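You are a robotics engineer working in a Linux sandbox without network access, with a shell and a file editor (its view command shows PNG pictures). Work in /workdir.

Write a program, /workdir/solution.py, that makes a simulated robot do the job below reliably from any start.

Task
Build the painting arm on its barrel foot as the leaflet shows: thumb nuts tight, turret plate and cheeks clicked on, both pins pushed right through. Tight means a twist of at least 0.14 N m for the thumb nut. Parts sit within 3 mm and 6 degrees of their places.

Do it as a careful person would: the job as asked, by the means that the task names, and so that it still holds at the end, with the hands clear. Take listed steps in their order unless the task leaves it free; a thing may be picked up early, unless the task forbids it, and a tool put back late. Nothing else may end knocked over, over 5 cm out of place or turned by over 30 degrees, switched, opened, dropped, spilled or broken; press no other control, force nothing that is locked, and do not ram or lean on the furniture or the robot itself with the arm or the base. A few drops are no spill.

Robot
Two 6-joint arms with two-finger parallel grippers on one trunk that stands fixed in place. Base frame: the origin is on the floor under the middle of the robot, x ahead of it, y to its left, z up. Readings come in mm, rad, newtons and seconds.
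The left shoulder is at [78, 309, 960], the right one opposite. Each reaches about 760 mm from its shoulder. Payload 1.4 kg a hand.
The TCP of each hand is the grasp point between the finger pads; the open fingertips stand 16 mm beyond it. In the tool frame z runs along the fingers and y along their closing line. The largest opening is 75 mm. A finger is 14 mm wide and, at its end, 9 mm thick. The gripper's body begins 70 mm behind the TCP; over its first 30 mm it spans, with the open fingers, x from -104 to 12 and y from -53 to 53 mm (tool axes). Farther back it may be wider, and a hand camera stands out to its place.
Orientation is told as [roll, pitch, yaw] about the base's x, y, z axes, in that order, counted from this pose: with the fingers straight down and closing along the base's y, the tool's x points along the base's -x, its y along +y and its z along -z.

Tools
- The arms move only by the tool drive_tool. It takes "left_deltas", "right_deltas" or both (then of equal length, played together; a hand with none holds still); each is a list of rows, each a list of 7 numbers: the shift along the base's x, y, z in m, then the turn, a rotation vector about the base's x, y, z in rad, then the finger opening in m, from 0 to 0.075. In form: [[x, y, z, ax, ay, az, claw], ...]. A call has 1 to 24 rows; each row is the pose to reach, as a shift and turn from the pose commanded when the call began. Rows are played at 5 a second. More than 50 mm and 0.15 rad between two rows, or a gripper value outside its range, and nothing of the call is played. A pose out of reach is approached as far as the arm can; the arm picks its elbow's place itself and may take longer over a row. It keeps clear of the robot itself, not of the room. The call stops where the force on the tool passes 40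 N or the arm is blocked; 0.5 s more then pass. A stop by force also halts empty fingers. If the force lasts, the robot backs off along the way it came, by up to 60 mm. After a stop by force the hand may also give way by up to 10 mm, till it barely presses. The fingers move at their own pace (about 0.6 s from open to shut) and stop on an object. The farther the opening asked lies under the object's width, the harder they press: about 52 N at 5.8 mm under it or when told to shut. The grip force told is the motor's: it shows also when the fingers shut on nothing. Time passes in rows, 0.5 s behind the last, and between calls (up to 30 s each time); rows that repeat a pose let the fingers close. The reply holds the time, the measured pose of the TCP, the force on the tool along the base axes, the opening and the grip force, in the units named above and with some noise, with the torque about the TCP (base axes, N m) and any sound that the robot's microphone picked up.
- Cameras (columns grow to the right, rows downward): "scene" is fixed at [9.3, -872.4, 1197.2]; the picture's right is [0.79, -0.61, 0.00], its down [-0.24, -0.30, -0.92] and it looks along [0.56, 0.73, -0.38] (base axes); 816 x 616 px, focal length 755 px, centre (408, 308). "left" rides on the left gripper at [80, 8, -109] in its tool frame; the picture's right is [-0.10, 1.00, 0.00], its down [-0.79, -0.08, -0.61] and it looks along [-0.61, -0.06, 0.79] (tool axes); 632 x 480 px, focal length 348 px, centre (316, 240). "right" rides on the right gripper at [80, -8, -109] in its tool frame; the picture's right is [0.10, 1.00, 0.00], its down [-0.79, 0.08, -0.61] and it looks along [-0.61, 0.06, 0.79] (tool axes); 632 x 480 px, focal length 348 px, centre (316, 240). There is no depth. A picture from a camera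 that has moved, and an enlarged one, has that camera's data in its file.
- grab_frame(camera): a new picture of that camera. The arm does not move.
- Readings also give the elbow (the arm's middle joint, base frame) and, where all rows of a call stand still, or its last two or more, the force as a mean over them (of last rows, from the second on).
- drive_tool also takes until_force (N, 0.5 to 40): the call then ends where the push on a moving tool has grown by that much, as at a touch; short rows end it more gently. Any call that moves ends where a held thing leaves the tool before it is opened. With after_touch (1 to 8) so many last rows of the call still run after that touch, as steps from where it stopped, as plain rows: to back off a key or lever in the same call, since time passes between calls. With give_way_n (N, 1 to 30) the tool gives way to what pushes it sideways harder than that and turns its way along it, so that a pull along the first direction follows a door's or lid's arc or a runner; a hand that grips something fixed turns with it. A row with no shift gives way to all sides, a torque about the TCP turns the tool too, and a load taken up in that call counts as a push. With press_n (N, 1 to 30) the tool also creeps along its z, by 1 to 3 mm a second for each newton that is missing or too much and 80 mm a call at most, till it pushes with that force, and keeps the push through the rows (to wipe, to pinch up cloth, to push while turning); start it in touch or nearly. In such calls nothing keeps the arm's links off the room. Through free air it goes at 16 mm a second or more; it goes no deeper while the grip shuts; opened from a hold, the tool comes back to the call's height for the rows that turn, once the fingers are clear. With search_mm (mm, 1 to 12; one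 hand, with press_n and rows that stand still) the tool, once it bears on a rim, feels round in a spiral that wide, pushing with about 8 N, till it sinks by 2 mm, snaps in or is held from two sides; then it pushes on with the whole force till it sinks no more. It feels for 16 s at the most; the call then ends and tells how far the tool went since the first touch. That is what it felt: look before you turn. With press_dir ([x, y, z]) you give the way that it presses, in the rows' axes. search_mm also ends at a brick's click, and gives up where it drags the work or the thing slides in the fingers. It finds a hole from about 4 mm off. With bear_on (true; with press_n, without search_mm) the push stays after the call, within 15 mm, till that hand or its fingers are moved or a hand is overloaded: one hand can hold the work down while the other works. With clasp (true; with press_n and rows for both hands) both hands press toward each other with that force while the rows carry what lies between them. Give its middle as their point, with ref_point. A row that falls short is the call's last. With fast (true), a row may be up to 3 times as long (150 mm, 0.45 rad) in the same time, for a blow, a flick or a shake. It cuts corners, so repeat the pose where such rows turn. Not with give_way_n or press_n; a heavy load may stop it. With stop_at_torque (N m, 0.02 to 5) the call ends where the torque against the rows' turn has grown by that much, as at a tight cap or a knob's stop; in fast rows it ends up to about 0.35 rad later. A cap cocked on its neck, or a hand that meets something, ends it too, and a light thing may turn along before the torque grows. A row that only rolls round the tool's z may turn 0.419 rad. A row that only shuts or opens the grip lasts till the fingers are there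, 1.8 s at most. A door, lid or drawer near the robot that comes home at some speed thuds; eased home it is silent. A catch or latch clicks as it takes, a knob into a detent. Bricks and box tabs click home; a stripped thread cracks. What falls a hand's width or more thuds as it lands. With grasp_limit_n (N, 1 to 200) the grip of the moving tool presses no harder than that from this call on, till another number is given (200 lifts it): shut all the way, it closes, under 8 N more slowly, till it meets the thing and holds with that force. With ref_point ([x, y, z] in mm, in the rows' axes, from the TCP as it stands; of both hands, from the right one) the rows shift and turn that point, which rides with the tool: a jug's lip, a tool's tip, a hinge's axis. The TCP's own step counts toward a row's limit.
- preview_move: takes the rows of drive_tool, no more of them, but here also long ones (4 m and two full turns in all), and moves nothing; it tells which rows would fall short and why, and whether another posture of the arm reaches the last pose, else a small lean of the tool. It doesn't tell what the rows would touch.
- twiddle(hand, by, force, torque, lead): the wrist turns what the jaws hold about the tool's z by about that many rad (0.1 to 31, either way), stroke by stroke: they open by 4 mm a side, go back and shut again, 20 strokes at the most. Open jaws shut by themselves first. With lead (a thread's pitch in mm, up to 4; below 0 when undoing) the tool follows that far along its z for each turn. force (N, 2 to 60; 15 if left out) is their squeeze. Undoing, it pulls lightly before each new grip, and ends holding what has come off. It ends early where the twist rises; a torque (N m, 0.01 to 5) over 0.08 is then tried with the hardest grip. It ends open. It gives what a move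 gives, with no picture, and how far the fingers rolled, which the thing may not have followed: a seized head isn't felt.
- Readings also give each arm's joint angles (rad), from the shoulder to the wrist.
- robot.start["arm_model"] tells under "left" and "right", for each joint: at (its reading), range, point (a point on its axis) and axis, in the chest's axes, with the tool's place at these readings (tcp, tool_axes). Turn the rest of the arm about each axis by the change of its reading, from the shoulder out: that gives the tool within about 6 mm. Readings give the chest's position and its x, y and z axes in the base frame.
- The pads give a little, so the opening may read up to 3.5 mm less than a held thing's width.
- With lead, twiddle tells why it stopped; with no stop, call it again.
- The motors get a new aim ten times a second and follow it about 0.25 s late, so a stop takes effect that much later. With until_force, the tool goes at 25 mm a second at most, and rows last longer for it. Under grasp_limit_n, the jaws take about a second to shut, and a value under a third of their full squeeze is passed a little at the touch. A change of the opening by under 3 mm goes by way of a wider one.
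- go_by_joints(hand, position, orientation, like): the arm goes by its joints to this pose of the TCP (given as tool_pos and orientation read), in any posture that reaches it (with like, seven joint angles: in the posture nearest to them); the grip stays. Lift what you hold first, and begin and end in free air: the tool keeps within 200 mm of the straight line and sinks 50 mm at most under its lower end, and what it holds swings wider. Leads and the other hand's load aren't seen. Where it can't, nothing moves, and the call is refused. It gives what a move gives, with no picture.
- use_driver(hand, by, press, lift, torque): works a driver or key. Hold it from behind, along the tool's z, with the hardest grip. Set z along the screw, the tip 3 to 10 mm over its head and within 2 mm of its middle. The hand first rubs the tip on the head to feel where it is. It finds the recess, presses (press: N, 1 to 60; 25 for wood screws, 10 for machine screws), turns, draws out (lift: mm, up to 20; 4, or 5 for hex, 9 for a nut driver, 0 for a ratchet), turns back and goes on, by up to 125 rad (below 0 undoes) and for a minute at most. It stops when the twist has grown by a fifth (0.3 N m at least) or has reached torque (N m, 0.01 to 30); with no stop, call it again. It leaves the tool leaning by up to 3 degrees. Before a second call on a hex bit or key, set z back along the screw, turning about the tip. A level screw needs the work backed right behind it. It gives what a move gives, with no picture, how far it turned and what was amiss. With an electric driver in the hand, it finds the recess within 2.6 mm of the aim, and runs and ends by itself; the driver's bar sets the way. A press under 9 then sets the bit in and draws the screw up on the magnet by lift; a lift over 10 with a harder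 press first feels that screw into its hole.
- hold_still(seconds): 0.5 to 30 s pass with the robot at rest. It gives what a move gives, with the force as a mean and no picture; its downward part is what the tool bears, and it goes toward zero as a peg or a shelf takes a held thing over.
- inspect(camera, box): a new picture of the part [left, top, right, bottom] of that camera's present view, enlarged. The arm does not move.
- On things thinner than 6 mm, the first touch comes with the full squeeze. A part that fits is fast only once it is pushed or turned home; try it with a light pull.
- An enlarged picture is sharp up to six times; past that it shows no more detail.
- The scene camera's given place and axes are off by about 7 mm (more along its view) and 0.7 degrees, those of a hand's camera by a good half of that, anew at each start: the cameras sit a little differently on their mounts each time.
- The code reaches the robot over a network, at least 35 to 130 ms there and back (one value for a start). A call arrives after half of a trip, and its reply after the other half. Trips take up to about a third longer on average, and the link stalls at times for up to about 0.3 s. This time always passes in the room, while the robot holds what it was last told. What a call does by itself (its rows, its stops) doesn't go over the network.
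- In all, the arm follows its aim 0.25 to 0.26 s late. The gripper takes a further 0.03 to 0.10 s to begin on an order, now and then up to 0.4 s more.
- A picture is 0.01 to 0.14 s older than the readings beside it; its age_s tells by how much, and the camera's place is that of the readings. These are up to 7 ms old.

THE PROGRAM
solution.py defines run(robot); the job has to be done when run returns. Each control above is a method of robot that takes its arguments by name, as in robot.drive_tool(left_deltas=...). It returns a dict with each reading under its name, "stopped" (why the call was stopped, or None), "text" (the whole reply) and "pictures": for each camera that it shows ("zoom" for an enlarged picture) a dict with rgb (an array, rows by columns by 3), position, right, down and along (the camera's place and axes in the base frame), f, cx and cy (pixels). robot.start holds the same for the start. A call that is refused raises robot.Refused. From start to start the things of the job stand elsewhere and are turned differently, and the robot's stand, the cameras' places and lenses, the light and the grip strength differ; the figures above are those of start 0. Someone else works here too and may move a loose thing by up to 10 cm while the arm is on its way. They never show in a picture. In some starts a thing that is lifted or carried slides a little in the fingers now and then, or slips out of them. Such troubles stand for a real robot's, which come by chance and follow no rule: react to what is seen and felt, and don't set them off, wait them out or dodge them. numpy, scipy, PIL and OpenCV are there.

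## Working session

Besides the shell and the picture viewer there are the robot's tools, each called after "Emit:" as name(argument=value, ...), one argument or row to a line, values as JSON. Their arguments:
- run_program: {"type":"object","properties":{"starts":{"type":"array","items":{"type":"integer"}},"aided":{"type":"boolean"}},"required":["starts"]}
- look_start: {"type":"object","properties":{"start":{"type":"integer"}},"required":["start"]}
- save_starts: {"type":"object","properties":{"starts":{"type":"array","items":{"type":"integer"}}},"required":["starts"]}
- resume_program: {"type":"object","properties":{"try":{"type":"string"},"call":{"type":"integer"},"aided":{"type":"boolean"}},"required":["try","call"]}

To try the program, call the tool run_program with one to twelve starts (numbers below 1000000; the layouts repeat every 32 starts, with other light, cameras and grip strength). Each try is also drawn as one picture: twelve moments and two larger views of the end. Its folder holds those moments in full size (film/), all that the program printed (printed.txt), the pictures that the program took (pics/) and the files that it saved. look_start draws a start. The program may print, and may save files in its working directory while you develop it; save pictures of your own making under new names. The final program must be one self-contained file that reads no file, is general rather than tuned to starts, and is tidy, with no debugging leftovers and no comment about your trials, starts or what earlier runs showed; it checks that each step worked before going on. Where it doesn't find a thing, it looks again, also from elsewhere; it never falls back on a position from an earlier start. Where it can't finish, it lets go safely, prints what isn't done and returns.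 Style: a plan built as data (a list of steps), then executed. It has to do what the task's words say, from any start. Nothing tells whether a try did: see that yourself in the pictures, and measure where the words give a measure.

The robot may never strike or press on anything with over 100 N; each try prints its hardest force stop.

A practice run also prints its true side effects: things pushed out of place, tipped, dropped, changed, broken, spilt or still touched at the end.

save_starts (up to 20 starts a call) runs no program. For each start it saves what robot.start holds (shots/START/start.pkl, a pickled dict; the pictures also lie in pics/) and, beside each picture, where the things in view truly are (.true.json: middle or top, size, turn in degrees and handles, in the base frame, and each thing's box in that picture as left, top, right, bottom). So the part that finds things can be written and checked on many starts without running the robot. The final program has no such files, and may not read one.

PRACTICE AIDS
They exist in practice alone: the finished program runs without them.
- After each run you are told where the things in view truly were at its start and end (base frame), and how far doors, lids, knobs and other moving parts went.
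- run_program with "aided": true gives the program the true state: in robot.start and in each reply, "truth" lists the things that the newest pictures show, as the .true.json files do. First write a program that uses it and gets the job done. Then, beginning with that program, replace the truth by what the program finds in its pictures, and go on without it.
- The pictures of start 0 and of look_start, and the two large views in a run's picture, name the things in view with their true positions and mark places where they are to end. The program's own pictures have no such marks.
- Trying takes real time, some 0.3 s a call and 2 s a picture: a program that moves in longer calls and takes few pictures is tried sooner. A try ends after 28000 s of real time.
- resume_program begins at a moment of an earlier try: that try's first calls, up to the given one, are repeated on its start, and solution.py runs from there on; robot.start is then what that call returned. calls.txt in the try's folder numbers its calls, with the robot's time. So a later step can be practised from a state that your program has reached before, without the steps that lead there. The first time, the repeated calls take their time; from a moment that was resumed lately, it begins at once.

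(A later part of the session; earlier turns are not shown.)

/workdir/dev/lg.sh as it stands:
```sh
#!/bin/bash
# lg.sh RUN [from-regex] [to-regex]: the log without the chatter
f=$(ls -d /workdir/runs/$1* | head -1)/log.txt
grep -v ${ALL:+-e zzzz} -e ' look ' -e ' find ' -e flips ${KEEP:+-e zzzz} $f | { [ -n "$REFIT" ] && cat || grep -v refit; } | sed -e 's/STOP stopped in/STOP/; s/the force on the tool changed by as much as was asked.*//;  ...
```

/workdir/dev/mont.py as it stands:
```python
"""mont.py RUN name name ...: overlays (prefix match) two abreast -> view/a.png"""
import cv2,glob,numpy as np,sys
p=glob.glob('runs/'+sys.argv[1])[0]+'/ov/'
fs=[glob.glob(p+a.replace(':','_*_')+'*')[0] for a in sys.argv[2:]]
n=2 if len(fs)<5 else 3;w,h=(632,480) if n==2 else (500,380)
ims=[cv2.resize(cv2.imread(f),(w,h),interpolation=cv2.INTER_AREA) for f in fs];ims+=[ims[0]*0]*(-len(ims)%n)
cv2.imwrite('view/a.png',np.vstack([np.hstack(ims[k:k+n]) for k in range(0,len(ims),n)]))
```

```bash
cd /workdir && cat src/50_grasp.py
```

```text
# ---------------------------------------------------------------- choosing grasps

PUT_DOWN_COST = 3.0


@dataclass
class Grasps:
    """Ways to take hold of a part: tool poses in its frame by [variant, family], with a width and a cost each."""
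    tools: np.ndarray
    widths: np.ndarray
    costs: np.ndarray


@functools.cache
def grasps_of(kind, fine=False):
    """The proper grasps of a part; if fine, in small steps and with the makeshift ones."""
    found, points = [], kind.shape.cover(2.5)
    for (point, axis, width, cost), side, turn, (depth, extra) in itertools.product(
            [grip for grip in kind.grips if fine or grip[3] < MAKESHIFT], (1, -1),
            np.arange(0, 360, 3 if fine else 10) * DEG, ((7, 0), (11, 0.15), (13.5, 0.5))):
        z = rot(axis * turn) @ (EX if axis[2] else EZ)
        T = pose(point - depth * z, np.column_stack([np.cross(side * axis, z), side * axis, z]))
        x, y, z = put(inv(T), points).T
        under_finger = (x < 8.5) & np.any([(z < end + 1.5) & (x > back - 1.5) for end, back, _ in FINGER_STEPS], 0)
        if not ((under_finger & (np.abs(y) > width / 2 + 0.8)) | (z < np.where(x < 16, -58, -95))).any():
            found.append((T, width, cost + extra))
    tools, widths, costs = (np.array(column) for column in zip(*found))
    return Grasps(np.array(kind.variants)[:, None] @ tools, widths, costs)


def rough_grasps(kind, T):
    """Grasps of the part at T that may be askew, for the fingers to square it as they close.

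    Returns them in the mat's frame, with the gaps they need as their widths, and (square grasp, width) for each.
    """
    fine, own, found = grasps_of(kind, True), Room([(kind.shape, T)]), []
    square = (T @ fine.tools).reshape(-1, 4, 4)
    widths, costs = (np.tile(column, len(fine.tools)) for column in (fine.widths, fine.costs))
    alike = np.round(square[:, :3] * (6, 6, 25, 0.7)).reshape(len(square), -1)
    index = np.unique(alike + 0.0, axis=0, return_index=True)[1]
    index = index[square[index, 2, 2] < -0.2]
    square, widths, costs = square[index], widths[index], costs[index]
    line, pads = square[:, :3, 1], square[:, :3, 3] + 9 * square[:, :3, 2]
    off_middle = norm(np.cross(put(T, kind.middle) - pads, line), axis=1).clip(0, 15)
    levelling = np.arcsin(line[:, 2:].clip(-1, 1)) * unit(np.cross(EZ, line))
    for yaw, share in itertools.product(vec(0, 12, -12, 24, -24) * DEG, (0, 0.5, 1)):
        R = rz(yaw) @ Rotation.from_rotvec(share * levelling).as_matrix()
        tools = square.copy()
        tools[:, :3, :3], tools[:, :3, 3] = R @ square[:, :3, :3], pads - 9 * (R @ square[:, :3, 2:3])[..., 0]
        skew = np.hypot(yaw, share * norm(levelling, axis=1))
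        gaps = np.minimum(widths + 36 * np.sin(skew), WIDEST - 8)
        ok = (skew < 29 * DEG) & ((share == 0) | (norm(levelling, axis=1) > 8 * DEG))
        askew = ok & (skew > 0)
        ok[askew] = own.takes_hand(tools[askew], gaps[askew] + 6, (0, 0, 0))
        found.append((tools[ok], gaps[ok], (costs + skew * (4 + off_middle / 3))[ok], square[ok], widths[ok]))
    tools, gaps, costs, square, widths = (np.concatenate(column) for column in zip(*found))
    return Grasps(tools[None], gaps, costs), list(zip(inv(T) @ square, widths))


def pokes_at(point, way):
    """The ways to set the shut fingertips 4 mm short of a point, so as to push it along the way."""
    tip, found = box(-7, 7, -8.5, 8.5, 6, 16.3), []
    for yaw, pitch, roll in itertools.product(*(np.arange(*r) * DEG for r in ((0, 360, 15), (0, 80, 10), (0, 360, 30)))):
        R = rz(yaw) @ ry(-pitch) @ rz(roll - yaw) @ DOWN
        corners = tip @ R.T
        foremost = corners[corners @ way > (corners @ way).max() - 2.5]
        if len(foremost) > 1 and (pitch or not yaw):
            found.append(pose(point - 4 * way - foremost.mean(0), R))
    return Grasps(np.array([found]), np.full(len(found), -8.0), np.zeros(len(found)))


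def flat_tops(kind, T):
    """Up to three points on top of a lying part that a fingertip can bear on, with their cost."""
    top, points = Room([(kind.shape, T)]), put(T, kind.shape.cover(2.5))
    around = top.headroom(points[:, None] + layer(circle(0, 0, 4, 8), 0), 0) + MARGINS[0]
    points, found = points[(np.abs(around) < 3).all(1)], []
    while len(points) and len(found) < 3:
        away = norm((points - put(T, kind.middle))[:, :2], axis=1)
        found.append((points[away.argmin()], away.min() / 40))
        points = points[norm(points - found[-1][0], axis=1) > 25]
    return found


@dataclass
class Move:
    """A hold on a part, and what it is for: to fit it, to put it down at 'rest', to tow it or to drag it to 'rest'.

    The part is first taken to be turned by 'relabel', which leaves it looking the same. The hand goes to 'grasp'
    with its fingers over 'gap' apart; as they close to 'width', the part settles into the hold 'square'.
    """
    purpose: str
    arm: Arm
    cost: float
    grasp: np.ndarray
    gap: float
    square: np.ndarray | None = None
    width: float = 0.0
    relabel: np.ndarray = field(default_factory=pose)
    rest: np.ndarray | None = None


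@dataclass
class Stopover:
    """A pose to put a part down in, the costs of its holds by [arm, family], and the cost of lying so."""
    T: np.ndarray
    holds: np.ndarray
    cost: float
    exact: np.ndarray | None = None


class Holds:
    """Rates the holds on a part in a room. Shunned are tool poses that have failed."""

    def __init__(self, room, arms, kind, grasps=None, shunned=()):
        self.room, self.arms, self.kind, self.shunned = room, arms, kind, shunned
        self.grasps = grasps or grasps_of(kind)

    def at(self, T, way=-EZ, stroke=20.0, among=True, rough=False):
        """The cost of each [arm, variant, family] hold on the part at T, where it comes in along the way."""
        tools = T @ self.grasps.tools
        costs = np.full((len(self.arms), *tools.shape[:2]), np.inf)
        for arm, out, allowed in zip(self.arms, costs, np.broadcast_to(among, costs.shape)):
            index = np.nonzero(allowed & (tools[..., 2, 2] < 0.1))
            at, widths = tools[index], self.grasps.widths[index[1]]
            q = arm.rough_joints(np.array([at, shifted(at, -(stroke + 12) * way), backed(at, 35)]))
            spare = np.minimum(leeway(q), q[..., 2] - 0.35).min(0)
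            wrist = put(inv(arm.chest), at[:, :3, 3] - 170 * at[:, :3, 2])
            ok = (spare > 0.08) & (arm.side * wrist[:, 1] < 170)
            ok[ok] = off_the_trunk(inv(arm.base()) @ at[ok])
            checks = [(at, 8, True)] + ([] if rough else [(at, 8, False), (at, 0, False), (backed(at, 20), 8, False),
                                                          (shifted(at, -stroke * way), 0, False)])
            for poses, extra, hull_only in checks:
                ok[ok] = self.room.takes_hand(poses[ok], (widths[ok] + extra).clip(0), TIGHT, hull_only)
            cost = np.arccos((at[:, :3, 2] @ way).clip(-1, 1)) + 4 * (0.3 - spare).clip(0) + 0.1 * np.abs(q[0, :, 5])
            cost[ok] += 0.5 * ~self.room.takes_hand(at[ok], widths[ok] + 14, ROOMY, rough)
            for T_failed in self.shunned:
                alike = (at[:, :3, :3] * T_failed[:3, :3]).sum((1, 2)) > 2.85
                cost += 1.5 * (alike & (norm(at[:, :3, 3] - T_failed[:3, 3], axis=1) < 20))
            out[index] = np.where(ok, cost, np.inf)
        return costs

    def alike(self, grasp):
        """Which [variant, family] grasps differ little from this one."""
        return np.abs((self.grasps.tools - grasp)[..., :3, :] * (50, 50, 50, 1)).max((2, 3)) < 11

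    def distinct(self, costs, most):
        """The cheapest (arm, variant, family) entries whose holds differ clearly."""
        costs = costs.copy()
        for _ in range(most):
            if not np.isfinite(costs).any():
                return
            a, variant, family = np.unravel_index(costs.argmin(), costs.shape)
            costs[a, self.alike(self.grasps.tools[variant, family])[:costs.shape[1]]] = np.inf
            yield a, variant, family

    def spots(self):
        """Some open places on the mat."""
        cell = MAP_CELLS[1]
        bare = np.abs(self.room.heights(1) - MARGINS[1]) < 0.1
        space = cv2.distanceTransform(bare.astype(np.uint8), cv2.DIST_L2, 5) * cell
        for _ in range(6):
            i, j = np.unravel_index(space.argmax(), space.shape)
            yield np.r_[MAP_LOW + vec(i, j) * cell, 0]
            cv2.circle(space, (int(j), int(i)), int(80 / cell), 0, -1)

    def stopovers(self):
        """Poses in which the part can be put down, their holds rated roughly."""
        found, spots, flat = [], list(self.spots()), Room([])
        for rest, lean in self.kind.rests:
            rest = shifted(rest, -put(rest, self.kind.shape.centre) * (1, 1, 0))
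            tools = shifted(rest @ self.grasps.tools, TABLE * EZ)
            among = flat.takes_hand(tools.reshape(-1, 4, 4), np.tile(self.grasps.widths + 8, len(tools)), TIGHT, True)
            for spot, yaw in itertools.product(spots, np.arange(0, 359 / self.kind.symmetry(rest), 30) * DEG):
                T = pose(spot, rz(yaw)) @ rest
                shadow = put(T, self.kind.shape.cover(5)) * (1, 1, 0)
                clear, spacious = (np.abs(self.room.headroom(shadow, k) + MARGINS[k]).max() < 0.1 for k in (2, 3))
                if clear and among.any():
                    costs = self.at(T, among=among.reshape(tools.shape[:2]), rough=True)
                    found.append(Stopover(T, costs.min(1), PUT_DOWN_COST + 0.15 / lean + 0.7 * (not spacious)))
        return found

    def sweeps(self, nut):
        """(arm, first grasp, angle) for turning the nut about its axis, the best first."""
        costs = self.at(nut, stroke=8) + self.grasps.costs
        worst, options = costs, []
        for steps in range(1, 9):
            worst = np.maximum(worst, np.roll(costs, steps, 1))
            options += [(worst[index] + 6 / steps, index, steps) for index in self.distinct(worst, 4)]
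        return [(self.arms[a], self.grasps.tools[variant, family], steps * 2 * np.pi / costs.shape[1])
                for _, (a, variant, family), steps in sorted(options)]


class Planner(Holds):
    """Finds how to bring a part to a step's goal, by way of put-downs on the mat where one grasp won't do."""

    def __init__(self, room, arms, step, goal, shunned=()):
        super().__init__(room, arms, step.kind, None, shunned)
        self.step, self.goal = step, goal
        self.places = np.min([self.at(shifted(goal, -slack * step.way), step.way, step.stroke - slack) + 0.4 * k
                              for k, slack in enumerate(step.slacks)], 0)

    def outlook(self):
        """The cost still to come for each [arm, family] hold, and for each stopover."""
        to_go, values = self.places.min(1), []
        for _ in range(4):
            values = [stop.cost + (stop.holds + self.grasps.costs + to_go).min() for stop in self.stopovers]
            to_go = np.min([to_go] + [stop.holds + value for stop, value in zip(self.stopovers, values)], 0)
        return to_go, values

    def value(self, picks):
        """The cost of the whole way to the goal, given the costs of the first holds."""
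        picks = picks.min(1) + self.grasps.costs
        direct = (picks + self.places.min(1)).min()
        return direct if direct < PUT_DOWN_COST + 1.5 else (picks + self.outlook()[0]).min()

    def ways_on(self, picks):
        """The best stopovers to go to with these picks, rated exactly, and the cost from each on."""
        while True:
            values = self.outlook()[1]
            totals = [(picks.min(1) + stop.holds).min() + value for stop, value in zip(self.stopovers, values)]
            best = [(self.stopovers[k], values[k]) for k in np.argsort(totals)[:min(6, np.isfinite(totals).sum())]]
            unsure = [stop for stop, _ in best if stop.exact is None]
            if not unsure:
                return best
            for stop in unsure:
                stop.exact = self.at(stop.T)
                stop.holds = stop.exact.min(1)

    def moves(self, T, picks, direct=True):
        """The first moves of the plans that lead from T to the goal, the best first."""
        picks = picks + self.grasps.costs
        moves = self.pairs(picks, self.places, None, 12) if direct else []
        yield from (move for move in moves if move.cost < PUT_DOWN_COST + 1.5 and self.deliverable(move))
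        moves = [move for move in moves if move.cost >= PUT_DOWN_COST + 1.5]
        self.stopovers = [stop for stop in self.stopovers if pieces(T, stop.T, 25) > 1]
        for stop, value in self.ways_on(picks):
            moves += self.pairs(picks, stop.exact + value, stop.T, 3)
        yield from filter(self.deliverable, sorted(moves, key=lambda move: move.cost))

    def pairs(self, picks, places, rest, most):
        """The cheapest pairs of a pick and a place with the same hold."""
        variants, moves = self.kind.variants, []
        for a, _, family in self.distinct((picks.min(1) + places.min(1))[:, None], most):
            costs = picks[a, :, family, None] + places[a, :, family] + 0.4 * (1 - np.eye(len(variants)))
            i, j = np.unravel_index(costs.argmin(), costs.shape)
            hold = self.grasps.tools[j, family], self.grasps.widths[family]
            moves.append(Move("fit" if rest is None else "put down", self.arms[a], costs[i, j], *hold, *hold,
                              variants[i] @ inv(variants[j]), rest))
        return sorted(moves, key=lambda move: move.cost)

    def deliverable(self, move):
        """Whether the arm can bring the part to where the move sets it down."""
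        step, load = self.step, Part(self.kind, self.goal, None, inv(move.grasp))
        places = ([shifted(self.goal, -short * step.way) for short in (step.stroke + 12, step.slacks[-1])]
                  if move.rest is None else [shifted(move.rest, 15 * EZ), move.rest])
        passable = self.room.passable(move.arm, places @ move.grasp, move.width, load)
        if move.rest is None and not passable:
            self.places[self.arms.index(move.arm), self.alike(move.grasp)] = np.inf
        return passable


class Fetcher(Holds):
    """Finds how to get a part out of a place where no proper grasp fits."""

    def __init__(self, room, arms, kind, T, shunned=()):
        grasps, self.squares = rough_grasps(kind, T)
        super().__init__(room, arms, kind, grasps, shunned)
        self.T, self.points = T, put(T, kind.shape.cover(5))
        self.others = Room([body for body in room.bodies if body[0] is not MAT and body[0] is not LEAFLET])

    def bumps(self, points, room, level, lift):
        """Whether the part would come nearer to anything at these points than it is now, and than the margin."""
        now, then = (room.headroom(p + lift * EZ, level).min() for p in (self.points, points))
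        return then < min(now, 0) - 1

    def tows(self, way, far):
        """Moves that lift the part out with a rough grasp, the best first."""
        costs = self.at(pose(), way, far) + self.grasps.costs
        for a, _, k in self.distinct(costs, 20):
            tool, (square, width) = self.grasps.tools[0, k], self.squares[k]
            if not self.bumps(put(tool @ inv(square), self.kind.shape.cover(5)), self.others, 1, 20):
                yield Move("tow", self.arms[a], costs[a, 0, k], inv(self.T) @ tool, self.grasps.widths[k], square, width)

    def slides(self):
        """The shifts that the part has room for and that make it easier to get, with their cost."""
        def distance(points):
            return min(norm((points.mean(0) - arm.shoulder())[:2]) for arm in self.arms)

        for way in layer(circle(0, 0, 1, 16), 0):
            for far in range(10, 330, 10):
                moved = self.points + far * way
                if self.bumps(moved, self.room, 0, 2) or self.bumps(moved, self.others, 2, 8) or moved[:, 0].min() < TABLE_EDGE + 15:
                    break
                if far in (20, 50, 80, 120, 160, 210, 260, 320):
                    costs = self.at(pose(far * way), rough=True) + self.grasps.costs
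                    if np.isfinite(costs).any():
                        yield costs.min() - 0.6 * np.log(np.isfinite(costs).sum()) + far / 100, min(far, 160) * way
                    elif 500 < distance(moved) < distance(self.points) - 12:
                        yield distance(moved) / 20, min(far, 160) * way

    def drags(self):
        """Moves that drag the part along under a fingertip, the best first."""
        moves, with_part = [], Room(self.room.bodies + [(self.kind.shape, self.T)])
        slides = sorted(self.slides(), key=lambda slide: slide[0])[:12]
        for point, extra in flat_tops(self.kind, self.T):
            pokes = pokes_at(point, -EZ)
            starts = Holds(with_part, self.arms, self.kind, pokes, self.shunned).at(pose())
            tips = Holds(self.room, self.arms, self.kind, pokes)
            for ease, shift in slides:
                costs = starts
                for share in np.linspace(1, 0, int(norm(shift) / 25) + 2)[:-1]:
                    costs = np.maximum(costs, tips.at(pose(share * shift - 4 * EZ), among=np.isfinite(costs)))
                moves += [Move("drag", self.arms[a], ease + extra + costs[a, 0, k], inv(self.T) @ pokes.tools[0, k], 0,
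                               rest=shifted(self.T, shift)) for a, _, k in tips.distinct(costs, 2)]
        return sorted(moves, key=lambda move: move.cost)
```

```bash
cd /workdir && REFIT=1 W=250 dev/lg.sh 029_start136 '^1463 MISS' '^1544' | grep -v -e creep -e 'ran up' | cut -c1-250 | head -40;  python dev/mont.py 029_start136 1468:0 1468:1 1488:0 1488:1 1521:0 1521:1
```

```text
1463 MISS [5.4 1.0 0.1|0.3 -0.1 0.4] [-3.7 1.3 1.6]
1468 refit SHOULDER_PIN ((0.50 [-1.6 0.4 -1.1|-0.6 -1.6 -1.1]) (0.52 [-2.0 0.5 -1.0|-1.2 -1.1 -1.1]) (0.19 [5.5 1.6 0.0|0.5 -1.5 -1.1]) (0.37 [1.8 -0.5 -1.8|-1.1 -4.5 0.7]) (0.42 [-0.5 0.2 -1.3|-2.3 -1.9 -0.2]) (0.51 [-2.0 0.5 -1.0|-0.8 -1.2 -1.1]) (
1468 refit LINK ((0.34 [-0.3 0.0 0.1|0.6 -0.4 0.4]) (0.67 [-1.3 -0.1 -0.2|-0.2 -1.7 0.1]) (0.67 [-1.1 -0.1 -0.2|-0.1 -1.8 0.1])) 341.54 (0.05 0.13)
1468 LET GO [5.0 1.4 0.8|1.3 -0.7 1.7] False
1468 poke left 4.99 [-33.7 0.0 -1.0|0.0 110.0 0.0]
1476 refit SHOULDER_PIN ((0.35 [0.8 0.7 -0.3|2.2 -1.4 -2.8]) (0.38 [0.8 0.6 -0.1|3.6 -2.5 -3.4]) (0.23 [5.5 1.1 1.2|0.6 1.0 -1.2]) (0.37 [0.9 0.7 -0.1|3.6 -2.6 -3.2]) (0.32 [1.1 1.0 -0.4|2.0 -1.4 -1.7]) (0.38 [0.9 0.7 -0.1|3.7 -2.6 -3.4]) (0.29 [-0.4
1476 refit LINK ((0.51 [0.1 0.2 -0.0|0.0 -0.0 -0.2]) (0.64 [0.7 1.2 -0.5|-0.1 0.1 -0.2]) (0.62 [0.1 0.3 -0.6|-0.9 0.7 -0.4])) 179.91 (0.12 0.36)
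1482 poked [-1.9 0.6 -2.0|0.3 0.1 0.3] [-4.4 1.4 2.1]
1488 refit SHOULDER_PIN ((0.40 [-0.8 -1.0 0.5|0.3 -0.5 0.6]) (0.40 [-0.9 -1.0 0.6|0.4 -0.7 0.4]) (0.37 [-0.1 0.1 0.0|0.2 -0.6 0.5]) (0.40 [-0.8 -1.0 0.5|0.4 -0.5 0.6]) (0.29 [-2.5 -0.4 0.2|-0.3 0.1 2.7]) (0.40 [-0.9 -1.0 0.6|0.4 -0.6 0.5]) (0.12 [-6.
1488 refit LINK ((0.54 [-0.1 -0.2 0.0|-0.1 0.0 0.1]) (0.61 [-0.9 -1.6 0.3|-0.5 0.3 0.0]) (0.61 [-0.4 -0.6 0.5|0.5 -0.3 0.1])) 158.18 (0.16 0.49)
1488 poke left 0.06 [-33.7 0.0 -1.0|0.0 110.0 0.0]
1494 refit SHOULDER_PIN ((0.41 [-0.1 -0.1 0.1|0.2 -0.4 -0.4]) (0.41 [-0.1 -0.2 0.2|0.3 -0.6 -0.5]) (0.41 [-0.1 -0.1 0.1|0.2 -0.3 -0.2]) (0.41 [-0.1 -0.1 0.1|0.2 -0.3 -0.3]) (0.25 [-3.0 -0.1 0.0|0.0 -0.4 -0.1]) (0.41 [-0.1 -0.1 0.1|0.2 -0.5 -0.4])) 75
1494 refit LINK ((0.62 [0.0 0.1 0.1|0.1 -0.1 -0.0]) (0.62 [0.1 0.1 0.1|0.2 -0.1 -0.0]) (0.62 [0.1 0.1 0.1|0.2 -0.1 -0.0])) 171.60 (0.13 0.38)
1498 poked [-1.8 -0.5 1.3|-0.1 -0.4 0.2] [-2.5 1.1 0.8]
1504 refit SHOULDER_PIN ((0.41 [-0.1 0.1 -0.0|0.2 -0.1 -0.1]) (0.41 [-0.1 0.1 -0.0|0.3 -0.1 -0.1]) (0.41 [-0.1 0.2 -0.1|0.2 0.1 0.1]) (0.40 [-0.1 0.2 -0.1|0.2 0.1 0.1]) (0.25 [-3.2 0.1 -0.1|0.1 0.0 0.0]) (0.41 [-0.1 0.1 -0.1|0.2 0.1 0.0])) 71.92 (0.2
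1504 refit LINK ((0.61 [0.1 0.1 -0.0|0.0 -0.0 -0.0]) (0.61 [0.0 0.0 -0.1|-0.1 0.1 -0.0]) (0.61 [0.0 0.0 -0.1|-0.1 0.1 -0.0])) 155.54 (0.15 0.41)
1504 poke left 0.25 [-33.7 0.0 -1.0|0.0 110.0 0.0]
1510 refit SHOULDER_PIN ((0.40 [-0.0 -0.1 0.0|-0.0 -0.1 -0.1]) (0.40 [-0.0 -0.1 0.0|-0.0 -0.1 -0.1]) (0.40 [0.0 -0.0 0.0|-0.0 0.1 0.1]) (0.40 [0.0 -0.0 0.0|-0.1 0.1 0.0]) (0.25 [-3.1 -0.0 -0.1|-0.1 0.1 0.1]) (0.40 [-0.0 -0.0 0.0|-0.1 0.0 0.0])) 72.50
1510 refit LINK ((0.60 [0.0 0.0 0.0|0.0 -0.0 0.0]) (0.60 [-0.1 -0.2 -0.1|-0.3 0.2 -0.0]) (0.60 [0.0 0.0 0.0|-0.0 0.0 0.0])) 155.01 (0.15 0.43)
1515 poked [-2.0 -0.7 0.4|-0.1 -0.2 -0.0] [-5.8 2.3 2.5]
1521 refit SHOULDER_PIN ((0.40 [-0.3 -0.2 0.0|0.1 -0.1 0.2]) (0.40 [-0.3 -0.2 0.0|0.1 -0.1 0.2]) (0.40 [-0.2 -0.1 -0.0|0.1 0.1 0.4]) (0.40 [-0.3 -0.1 -0.0|0.1 0.1 0.4]) (0.25 [-3.2 -0.1 -0.1|0.1 0.1 0.7]) (0.40 [-0.3 -0.2 0.0|0.1 0.0 0.4])) 71.37 (0.
1521 refit LINK ((0.62 [-0.0 -0.1 0.0|-0.0 0.0 0.1]) (0.62 [-0.0 -0.1 0.0|-0.0 0.0 0.1]) (0.62 [0.1 0.0 0.1|0.2 -0.1 0.1])) 167.07 (0.14 0.40)
1521 TROUBLE shoulder pin the part is not home
1524 plan fit left 2.28 14 14 None [-39.1 23.8 115.4|5.5 106.8 0.9]
1530 refit SHOULDER_PIN ((0.36 [0.5 0.9 -0.2|0.7 0.4 -0.2]) (0.37 [0.6 1.0 -0.4|0.9 1.2 0.3])) 90.11 (0.26 0.64)
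1532 at grasp [-0.3 0.3 0.3|0.2 0.0 -0.4] [-1.2 1.1 0.4]
1533 closed 14 13.00 [-1.1 0.9 -1.4|0.2 0.2 -0.4] [-1.0 1.1 0.1]
1537 refit SHOULDER_PIN ((0.52 [-0.1 0.0 0.6|0.0 1.0 -0.1])) 27.17 (0.55 0.91)
1538 HEARD pop, pop
1538 lifted 12.90 [0.8 0.1 -0.9|0.2 1.2 0.0]
1544 refit LINK ((0.06 [0.2 0.1 0.1|0.3 -0.2 0.0]) (0.07 [0.4 -1.6 -0.7|-0.5 0.8 0.6]) (0.07 [-0.2 -0.6 -0.1|0.2 1.2 -0.4])) 26.37 (0.17 0.31)
```

View /workdir/view/a.png

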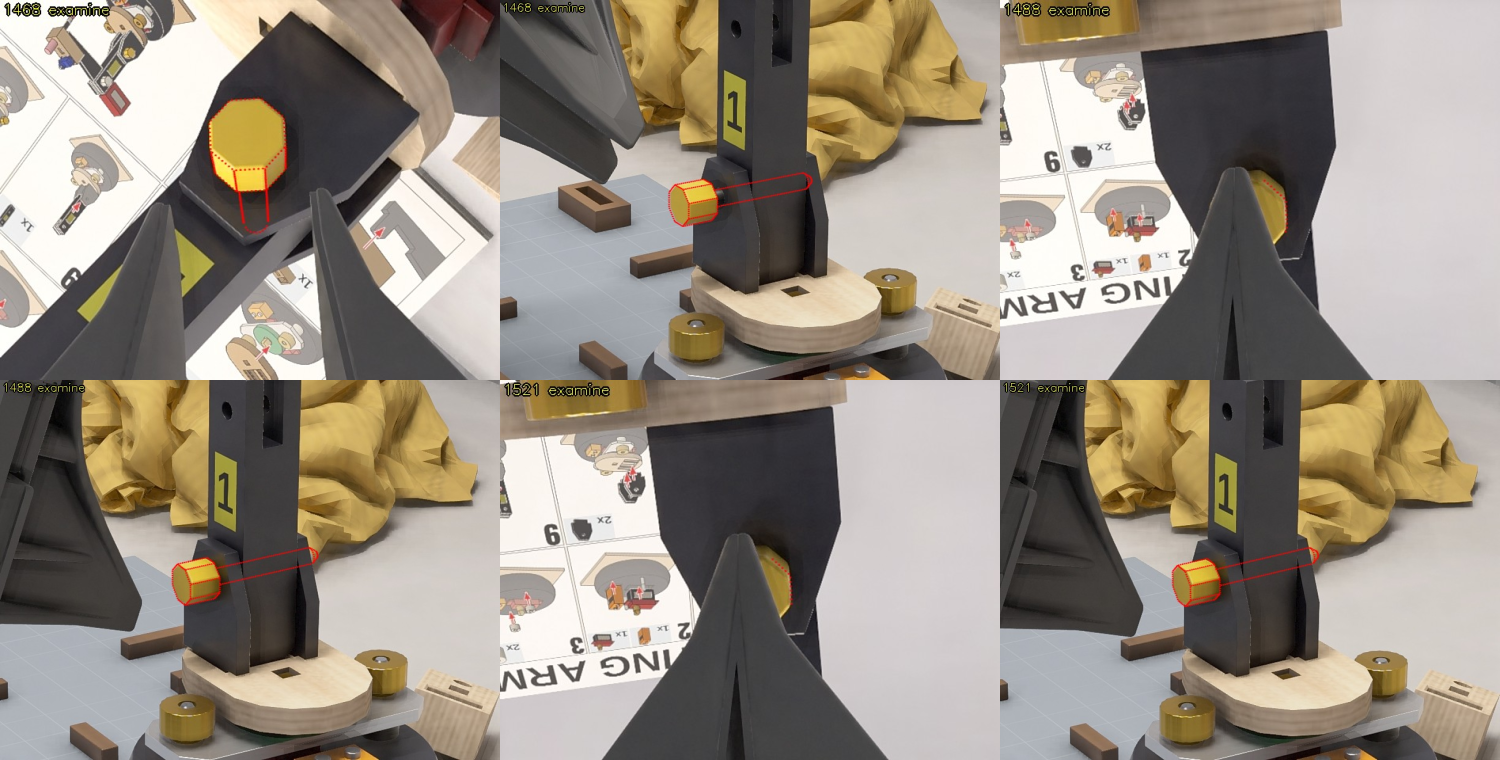

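```bash
cd /workdir && W=170 dev/lg.sh 029_start139 'CHECKPOINT wrist servo' END | grep -v -e creep -e 'ran up' -e MISS | head -90; cat src/40_room.py
```

```text
1222 CHECKPOINT wrist servo cpu 222
1222 plan put down right 7.04 12.00 12.00 [-4.0 -283.0 0.0|-0.0 -0.0 -90.0] [-115.8 -331.5 26.0|-100.3 -117.8 -26.3]
1233 at grasp [0.0 0.3 -0.1|0.0 -0.1 0.0] [1.4 -0.5 0.6]
1234 closed 12.00 11.30 [0.3 -0.7 0.6|-0.0 -0.3 0.3] [0.5 -0.8 0.1]
1239 lifted 11.30 [0.1 -0.1 -0.4|0.3 0.2 -0.3]
1250 put down [0.3 0.1 0.7|0.3 0.0 0.1] [-0.4 0.4 3.0]
1257 plan fit right 1.26 12.00 12.00 None [-4.7 -282.2 33.2|121.9 121.6 -11.5]
1257 TROUBLE wrist servo there is no free way for the arm
1257 TROUBLE clearing there is no free way for the arm
1258 TROUBLE clearing there is no free way for the arm
1262 plan fit right 1.26 12.00 12.00 None [-4.7 -282.2 33.2|121.9 121.6 -11.5]
1271 at grasp [-0.7 0.8 -1.0|0.3 0.1 0.2] [-1.7 0.4 0.8]
1272 closed 12.00 11.20 [-0.4 1.0 -0.8|0.1 0.0 0.1] [-0.7 0.3 1.1]
1277 lifted 11.20 [0.1 -0.0 1.0|-0.1 0.8 0.0]
1279   >  {} STOP row 19 (right hand): the held thing left the tool; the commanded pose is now the measured one 
1279 HEARD thud
1279 LOST WRIST_SERVO [-33.5 -87.8 240.3|2.3 0.5 -11.1]
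1279 TROUBLE wrist servo the part slipped out of the fingers
1346 FOUND WRIST_SERVO [-4.6 -126.4 0.1|0.5 -0.6 -28.3]
1346 plan fit right 4.62 31.60 31.60 None [-8.2 -132.5 28.7|-137.6 -82.4 -38.0]
1355 at grasp [0.6 -0.7 -0.5|-0.4 -0.1 -0.3] [0.4 0.4 1.7]
1356 closed 31.60 30.80 [-0.2 -0.8 -0.6|-0.1 0.1 -0.2] [0.5 -0.6 0.2]
1361 lifted 30.80 [-0.2 -0.0 -0.5|-0.0 -0.6 0.2]
1397 pushed [0.4 0.8 -4.3|0.4 0.3 -0.1] [-0.4 0.1 0.5]
1409 LET GO [0.0 0.4 -0.0|0.0 -0.1 -0.0] False
1409 PLACED wrist servo [0.0 0.4 -0.0|0.0 -0.1 -0.0]
1409 CHECKPOINT brush cpu 259
1409 plan fit right 1.03 13 13 None [-82.3 -310.6 91.6|-20.9 158.8 3.7]
1418 at grasp [0.1 0.4 -0.5|0.2 -0.1 -0.4] [-1.3 0.1 0.6]
1419 closed 13 11.20 [0.4 0.9 0.7|0.3 0.0 -0.3] [0.1 -0.0 0.8]
1422 lifted 11.20 [-0.6 0.2 -0.3|0.1 -0.3 -0.1]
1424   >  {} STOP row 13 (right hand): the held thing left the tool; the commanded pose is now the measured one 
1424 HEARD thud
1424 LOST BRUSH [0.7 -79.1 302.7|3.1 -0.4 1.6]
1424 TROUBLE brush the part slipped out of the fingers
1495 FOUND BRUSH [-84.8 -154.5 6.6|9.1 -87.0 9.7]
1495 plan tow right 3.12 13 20.48 None [-100.8 -158.1 20.7|-36.3 170.0 1.9]
1505 at grasp [0.1 -0.6 0.1|-0.2 -0.2 -0.3] [0.4 0.3 1.5]
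1506 closed 13 11.60 [-0.2 -0.4 1.0|-0.1 0.0 -0.2] [0.2 -0.2 0.3]
1509 lifted 11.60 [-0.8 -0.9 -2.2|-1.5 -0.5 -13.0]
1514 TROUBLE brush there is no free way for the arm
1519 TROUBLE clearing there is no free way for the arm
1525 TROUBLE clearing there is no free way for the arm
1526 LOST BRUSH [-85.7 -150.4 7.7|15.5 -87.6 23.4]
1537 FOUND BRUSH [-85.5 -150.9 6.5|15.8 -86.8 22.9]
1537 plan tow right 1.36 13 13.00 None [-102.1 -157.5 20.3|-36.6 162.9 -1.9]
1545 at grasp [1.4 0.9 -0.0|0.4 -0.3 0.1] [-0.7 -0.1 0.8]
1546 closed 13 11.40 [0.3 0.7 0.7|0.2 -0.1 -0.1] [-0.7 0.2 0.9]
1549 lifted 11.40 [-1.0 -0.7 -1.0|-0.1 -0.9 0.3]
1566 put down [0.7 -0.6 -0.1|0.1 -0.1 -0.2] [-1.9 -2.9 3.3]
1573 plan fit left 2.96 13 13 None [-128.8 217.9 20.3|-151.5 -89.1 -10.0]
1586 at grasp [-0.9 0.0 -1.0|-0.1 -0.0 -0.2] [-1.3 -0.5 1.6]
1587 closed 13 11.30 [-1.0 -0.1 -0.5|-0.1 0.1 -0.1] [-0.7 0.2 1.3]
1592 lifted 11.30 [-0.7 -0.2 0.4|-0.4 1.0 0.5]
1636 pushed [-0.0 -0.2 -0.9|0.0 -0.0 -0.1] [-0.6 0.6 1.0]
1648 LET GO [0.3 0.1 0.9|0.1 -0.4 1.4] False
1648 PLACED brush [0.3 0.1 0.9|0.1 -0.4 1.4]
1648 CHECKPOINT inspect cpu 301
1648 TROUBLE brush there is no free way for the arm
1648 TROUBLE clearing there is no free way for the arm
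1649 TROUBLE clearing there is no free way for the arm
1650 TROUBLE clearing there is no free way for the arm
1650 TROUBLE brush there is no free way for the arm
1650 TROUBLE clearing there is no free way for the arm
1651 TROUBLE clearing there is no free way for the arm
1652 TROUBLE clearing there is no free way for the arm
1652 TROUBLE brush there is no free way for the arm
1652 Traceback (most recent call last):
  File "solution.py", line 10, in run
    b.build();log('DONE');print('DONE')
    ~~~~~~~^^
  File "/workdir/src/70_build.py", line 662, in build
    elif faults := self.persist(lambda _: self.loosened(), PLAN[-1], 3):
                   ~~~~~~~~~~~~^^^^^^^^^^^^^^^^^^^^^^^^^^^^^^^^^^^^^^^^
  File "/workdir/src/70_build.py", line 617, in persist
    raise Impasse(f"{step.name}: {trouble}")
lib.Impasse: brush: there is no free way for the arm

1652 END cpu 303.87 MB 340
# ---------------------------------------------------------------- room to move

MARGINS, MAP_CELLS = (1.0, 3.0, 7.0, 14.0, 14.0), (1.0, 1.5, 3.0, 4.0, 4.0)
FLOORS = np.r_[np.add(MARGINS[:4], TABLE), 45]    # the last map also leaves room for things that have been moved
MAP_LOW, MAP_HIGH = vec(-700, -760), vec(460, 760)
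TIGHT, ROOMY, WIDE = (0, 1, 2), (1, 2, 3), (4, 4, 4)


@functools.lru_cache(300)
def tops(shape, place, level):
    """The heights of a placed shape, grown by a margin, as (slices, patch) pieces of a map."""
    T, margin, cell, patches = np.reshape(place, (4, 4)), MARGINS[level], MAP_CELLS[level], []
    for solid in shape.solids:
        normals, corners = solid.normals @ T[:3, :3].T, put(T, solid.corners)[:, :2]
        low, high = ((np.clip(c, MAP_LOW, MAP_HIGH) - MAP_LOW) // cell
                     for c in (corners.min(0) - margin - cell, corners.max(0) + margin + cell))
        x, y = (MAP_LOW[k] + (np.arange(low[k], high[k]) + 0.5) * cell for k in (0, 1))
        top, bottom = np.full((2, len(x), len(y)), vec(1e4, -1e4)[:, None, None], np.float32)
        for n, d in zip(normals, solid.offsets - normals @ T[:3, 3] - margin):
            z = -(n[0] * x[:, None] + n[1] * y + d) / (n[2] if abs(n[2]) > 1e-4 else 1e-4)
            np.minimum(top, z, top) if n[2] >= -1e-4 else np.maximum(bottom, z, bottom)
        patches.append((tuple(map(slice, low.astype(int), high.astype(int))), np.where(top > bottom, top, TABLE)))
    return patches


class Room:
    """The space above a set of bodies, as height maps with narrower and wider margins."""

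    def __init__(self, bodies):
        self.bodies, self.maps = bodies, {}

    def heights(self, level):
        if level not in self.maps:
            size = ((MAP_HIGH - MAP_LOW) // MAP_CELLS[level]).astype(int)
            heights = self.maps[level] = np.full(size, FLOORS[level], np.float32)
            for shape, T in self.bodies:
                for where, patch in tops(shape, tuple(T.ravel()), level):
                    np.maximum(heights[where], patch, heights[where])
        return self.maps[level]

    def headroom(self, points, level):
        heights = self.heights(level)
        i, j = (((points[..., k] - MAP_LOW[k]) / MAP_CELLS[level]).astype(np.int32).clip(0, heights.shape[k] - 1)
                for k in (0, 1))
        return points[..., 2] - heights[i, j]

    def takes(self, poses, points, level):
        """For each pose, whether the points that ride on it are all in the free."""
        rows, points = poses[:, :3].astype(np.float32), np.c_[points, np.ones(len(points))].T.astype(np.float32)
        return np.concatenate([self.headroom((rows[k:k + 200] @ points).swapaxes(1, 2), level).min(1) > 0
                               for k in range(0, len(rows), 200)] + [np.zeros(0, bool)])

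    def takes_hand(self, tools, openings, levels, rough=False):
        """For each tool pose, whether the hand has room with its fingers that far open."""
        free, halves = np.ones(len(tools), bool), np.minimum(np.reshape(openings, (-1, 1)), WIDEST) / 2
        for shape, step, level, side in ((FINGER_TIP, 3.5, levels[0], 1), (FINGER_TIP, 3.5, levels[0], -1),
                                         (PALM, 11, levels[2], 0), (LENS, 11, levels[2], 0),
                                         (FINGER_ROOT, 6, levels[1], 1), (FINGER_ROOT, 6, levels[1], -1)):
            poses = shifted(tools, side * halves * tools[:, :3, 1])[free]
            free[free] = self.takes(poses, (shape.hull if rough else shape.cover(step)) * (1, side or 1, 1), level)
        return free

    def takes_limbs(self, arm, limbs, level):
        """Whether the forearm and the wrist have room in all these sets of limb poses."""
        return all(self.takes(arm.base() @ limbs[:, k], LIMBS[k].cover(15), level).all() for k in (1, 2))

    def takes_path(self, arm, path, levels, openings):
        """Whether the arm, with what it holds, can pass through these joint readings."""
        limbs = np.array([limb_poses(arm.side, q) for q in path])
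        ends = [arm.tool(path[k]) @ inv(arm.base() @ limbs[k, 3]) for k in (0, -1)]
        tools = np.array([(ends[0] + share * (ends[1] - ends[0])) @ arm.base() @ T
                          for share, T in zip(np.linspace(0, 1, len(path)), limbs[:, 3])])
        return (all(self.takes_hand(tools, opening, levels).all() for opening in openings)
                and self.takes_limbs(arm, limbs, 3)
                and (not arm.load or self.takes(tools @ arm.load.in_hand, arm.load.shape.cover(4), levels[0]).all()))

    def exits(self, arm, q, opening):
        """Ways up into the open from these joint readings: (height, joint readings to pass)."""
        found = []
        for back in (0, 40):
            out = arm.joints(backed(arm.tool(q), back)) if back else q
            if back and not (leeway(out) > 0.04 and self.takes_path(arm, np.array([out]), TIGHT, [opening])):
                break
            for lift in (0, 30, 60, 100, 150, 220):
                up = raised(arm, out, lift)
                if up is not None and (not lift or self.takes_path(arm, joint_line(arm, out, up)[1:], TIGHT, [opening])):
                    found.append((lift + back, [out] * bool(back) + [up] * bool(lift)))
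            if len(found) > 2 or arm.load:
                break
        return found

    def route(self, arm, goal, opening, levels=WIDE):
        """The legs (joint readings, opening) of a way to the goal, as low as is safe; None if there is none."""
        pairs = sorted(itertools.product(self.exits(arm, arm.q, arm.width), self.exits(arm, goal, opening)),
                       key=lambda pair: pair[0][0] + pair[1][0])
        for detour in ([], [PARKED]):
            for (_, out), (_, back_in) in pairs:
                down = [*detour, *back_in[::-1], goal]
                across = [[arm.q, *out][-1], *down[:len(detour) + 1]]
                if all(self.takes_path(arm, joint_line(arm, a, b), levels, {arm.width, opening})
                       for a, b in itertools.pairwise(across)):
                    return [(q, None) for q in out] + [(q, None if arm.load else opening) for q in down]
        return None

    def passable(self, arm, tools, opening, load=None):
        """Whether the arm has a way from its parking place to the first tool pose, and room for its limbs in all."""
        path = [arm.joints(T) for T in tools]
        return (leeway(np.array(path)).min() > 0.04
                and self.takes_limbs(arm, np.array([limb_poses(arm.side, q) for q in path]), 2)
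                and self.route(arm.imagined(PARKED, opening, load), path[0], opening) is not None)


def pieces(A, B, step):
    """In how many steps of that length a move between two poses is made; a turn counts at an arm of 300 mm."""
    move = gap(A, B)
    return max(norm(move[:3]), 300 * norm(move[3:])) / step


def joint_line(arm, a, b, step=12.0):
    tools = [limb_poses(arm.side, q)[3] for q in np.linspace(a, b, 7)]
    return np.linspace(a, b, int(6 * max(pieces(A, B, step) for A, B in zip(tools, tools[1:]))) + 2)


def raised(arm, q, lift):
    """The joint readings with the tool that much higher, and nearer to the shoulder if need be."""
    T = arm.tool(q)
    inward = unit((arm.shoulder() - T[:3, 3]) * (1, 1, 0))
    for share in (0, 0.3, 0.6, 1, -0.3):
        up = arm.joints(shifted(T, lift * (EZ + share * inward))) if lift else q
        if leeway(up) > 0.04 or not lift:
            return up
    return None
```

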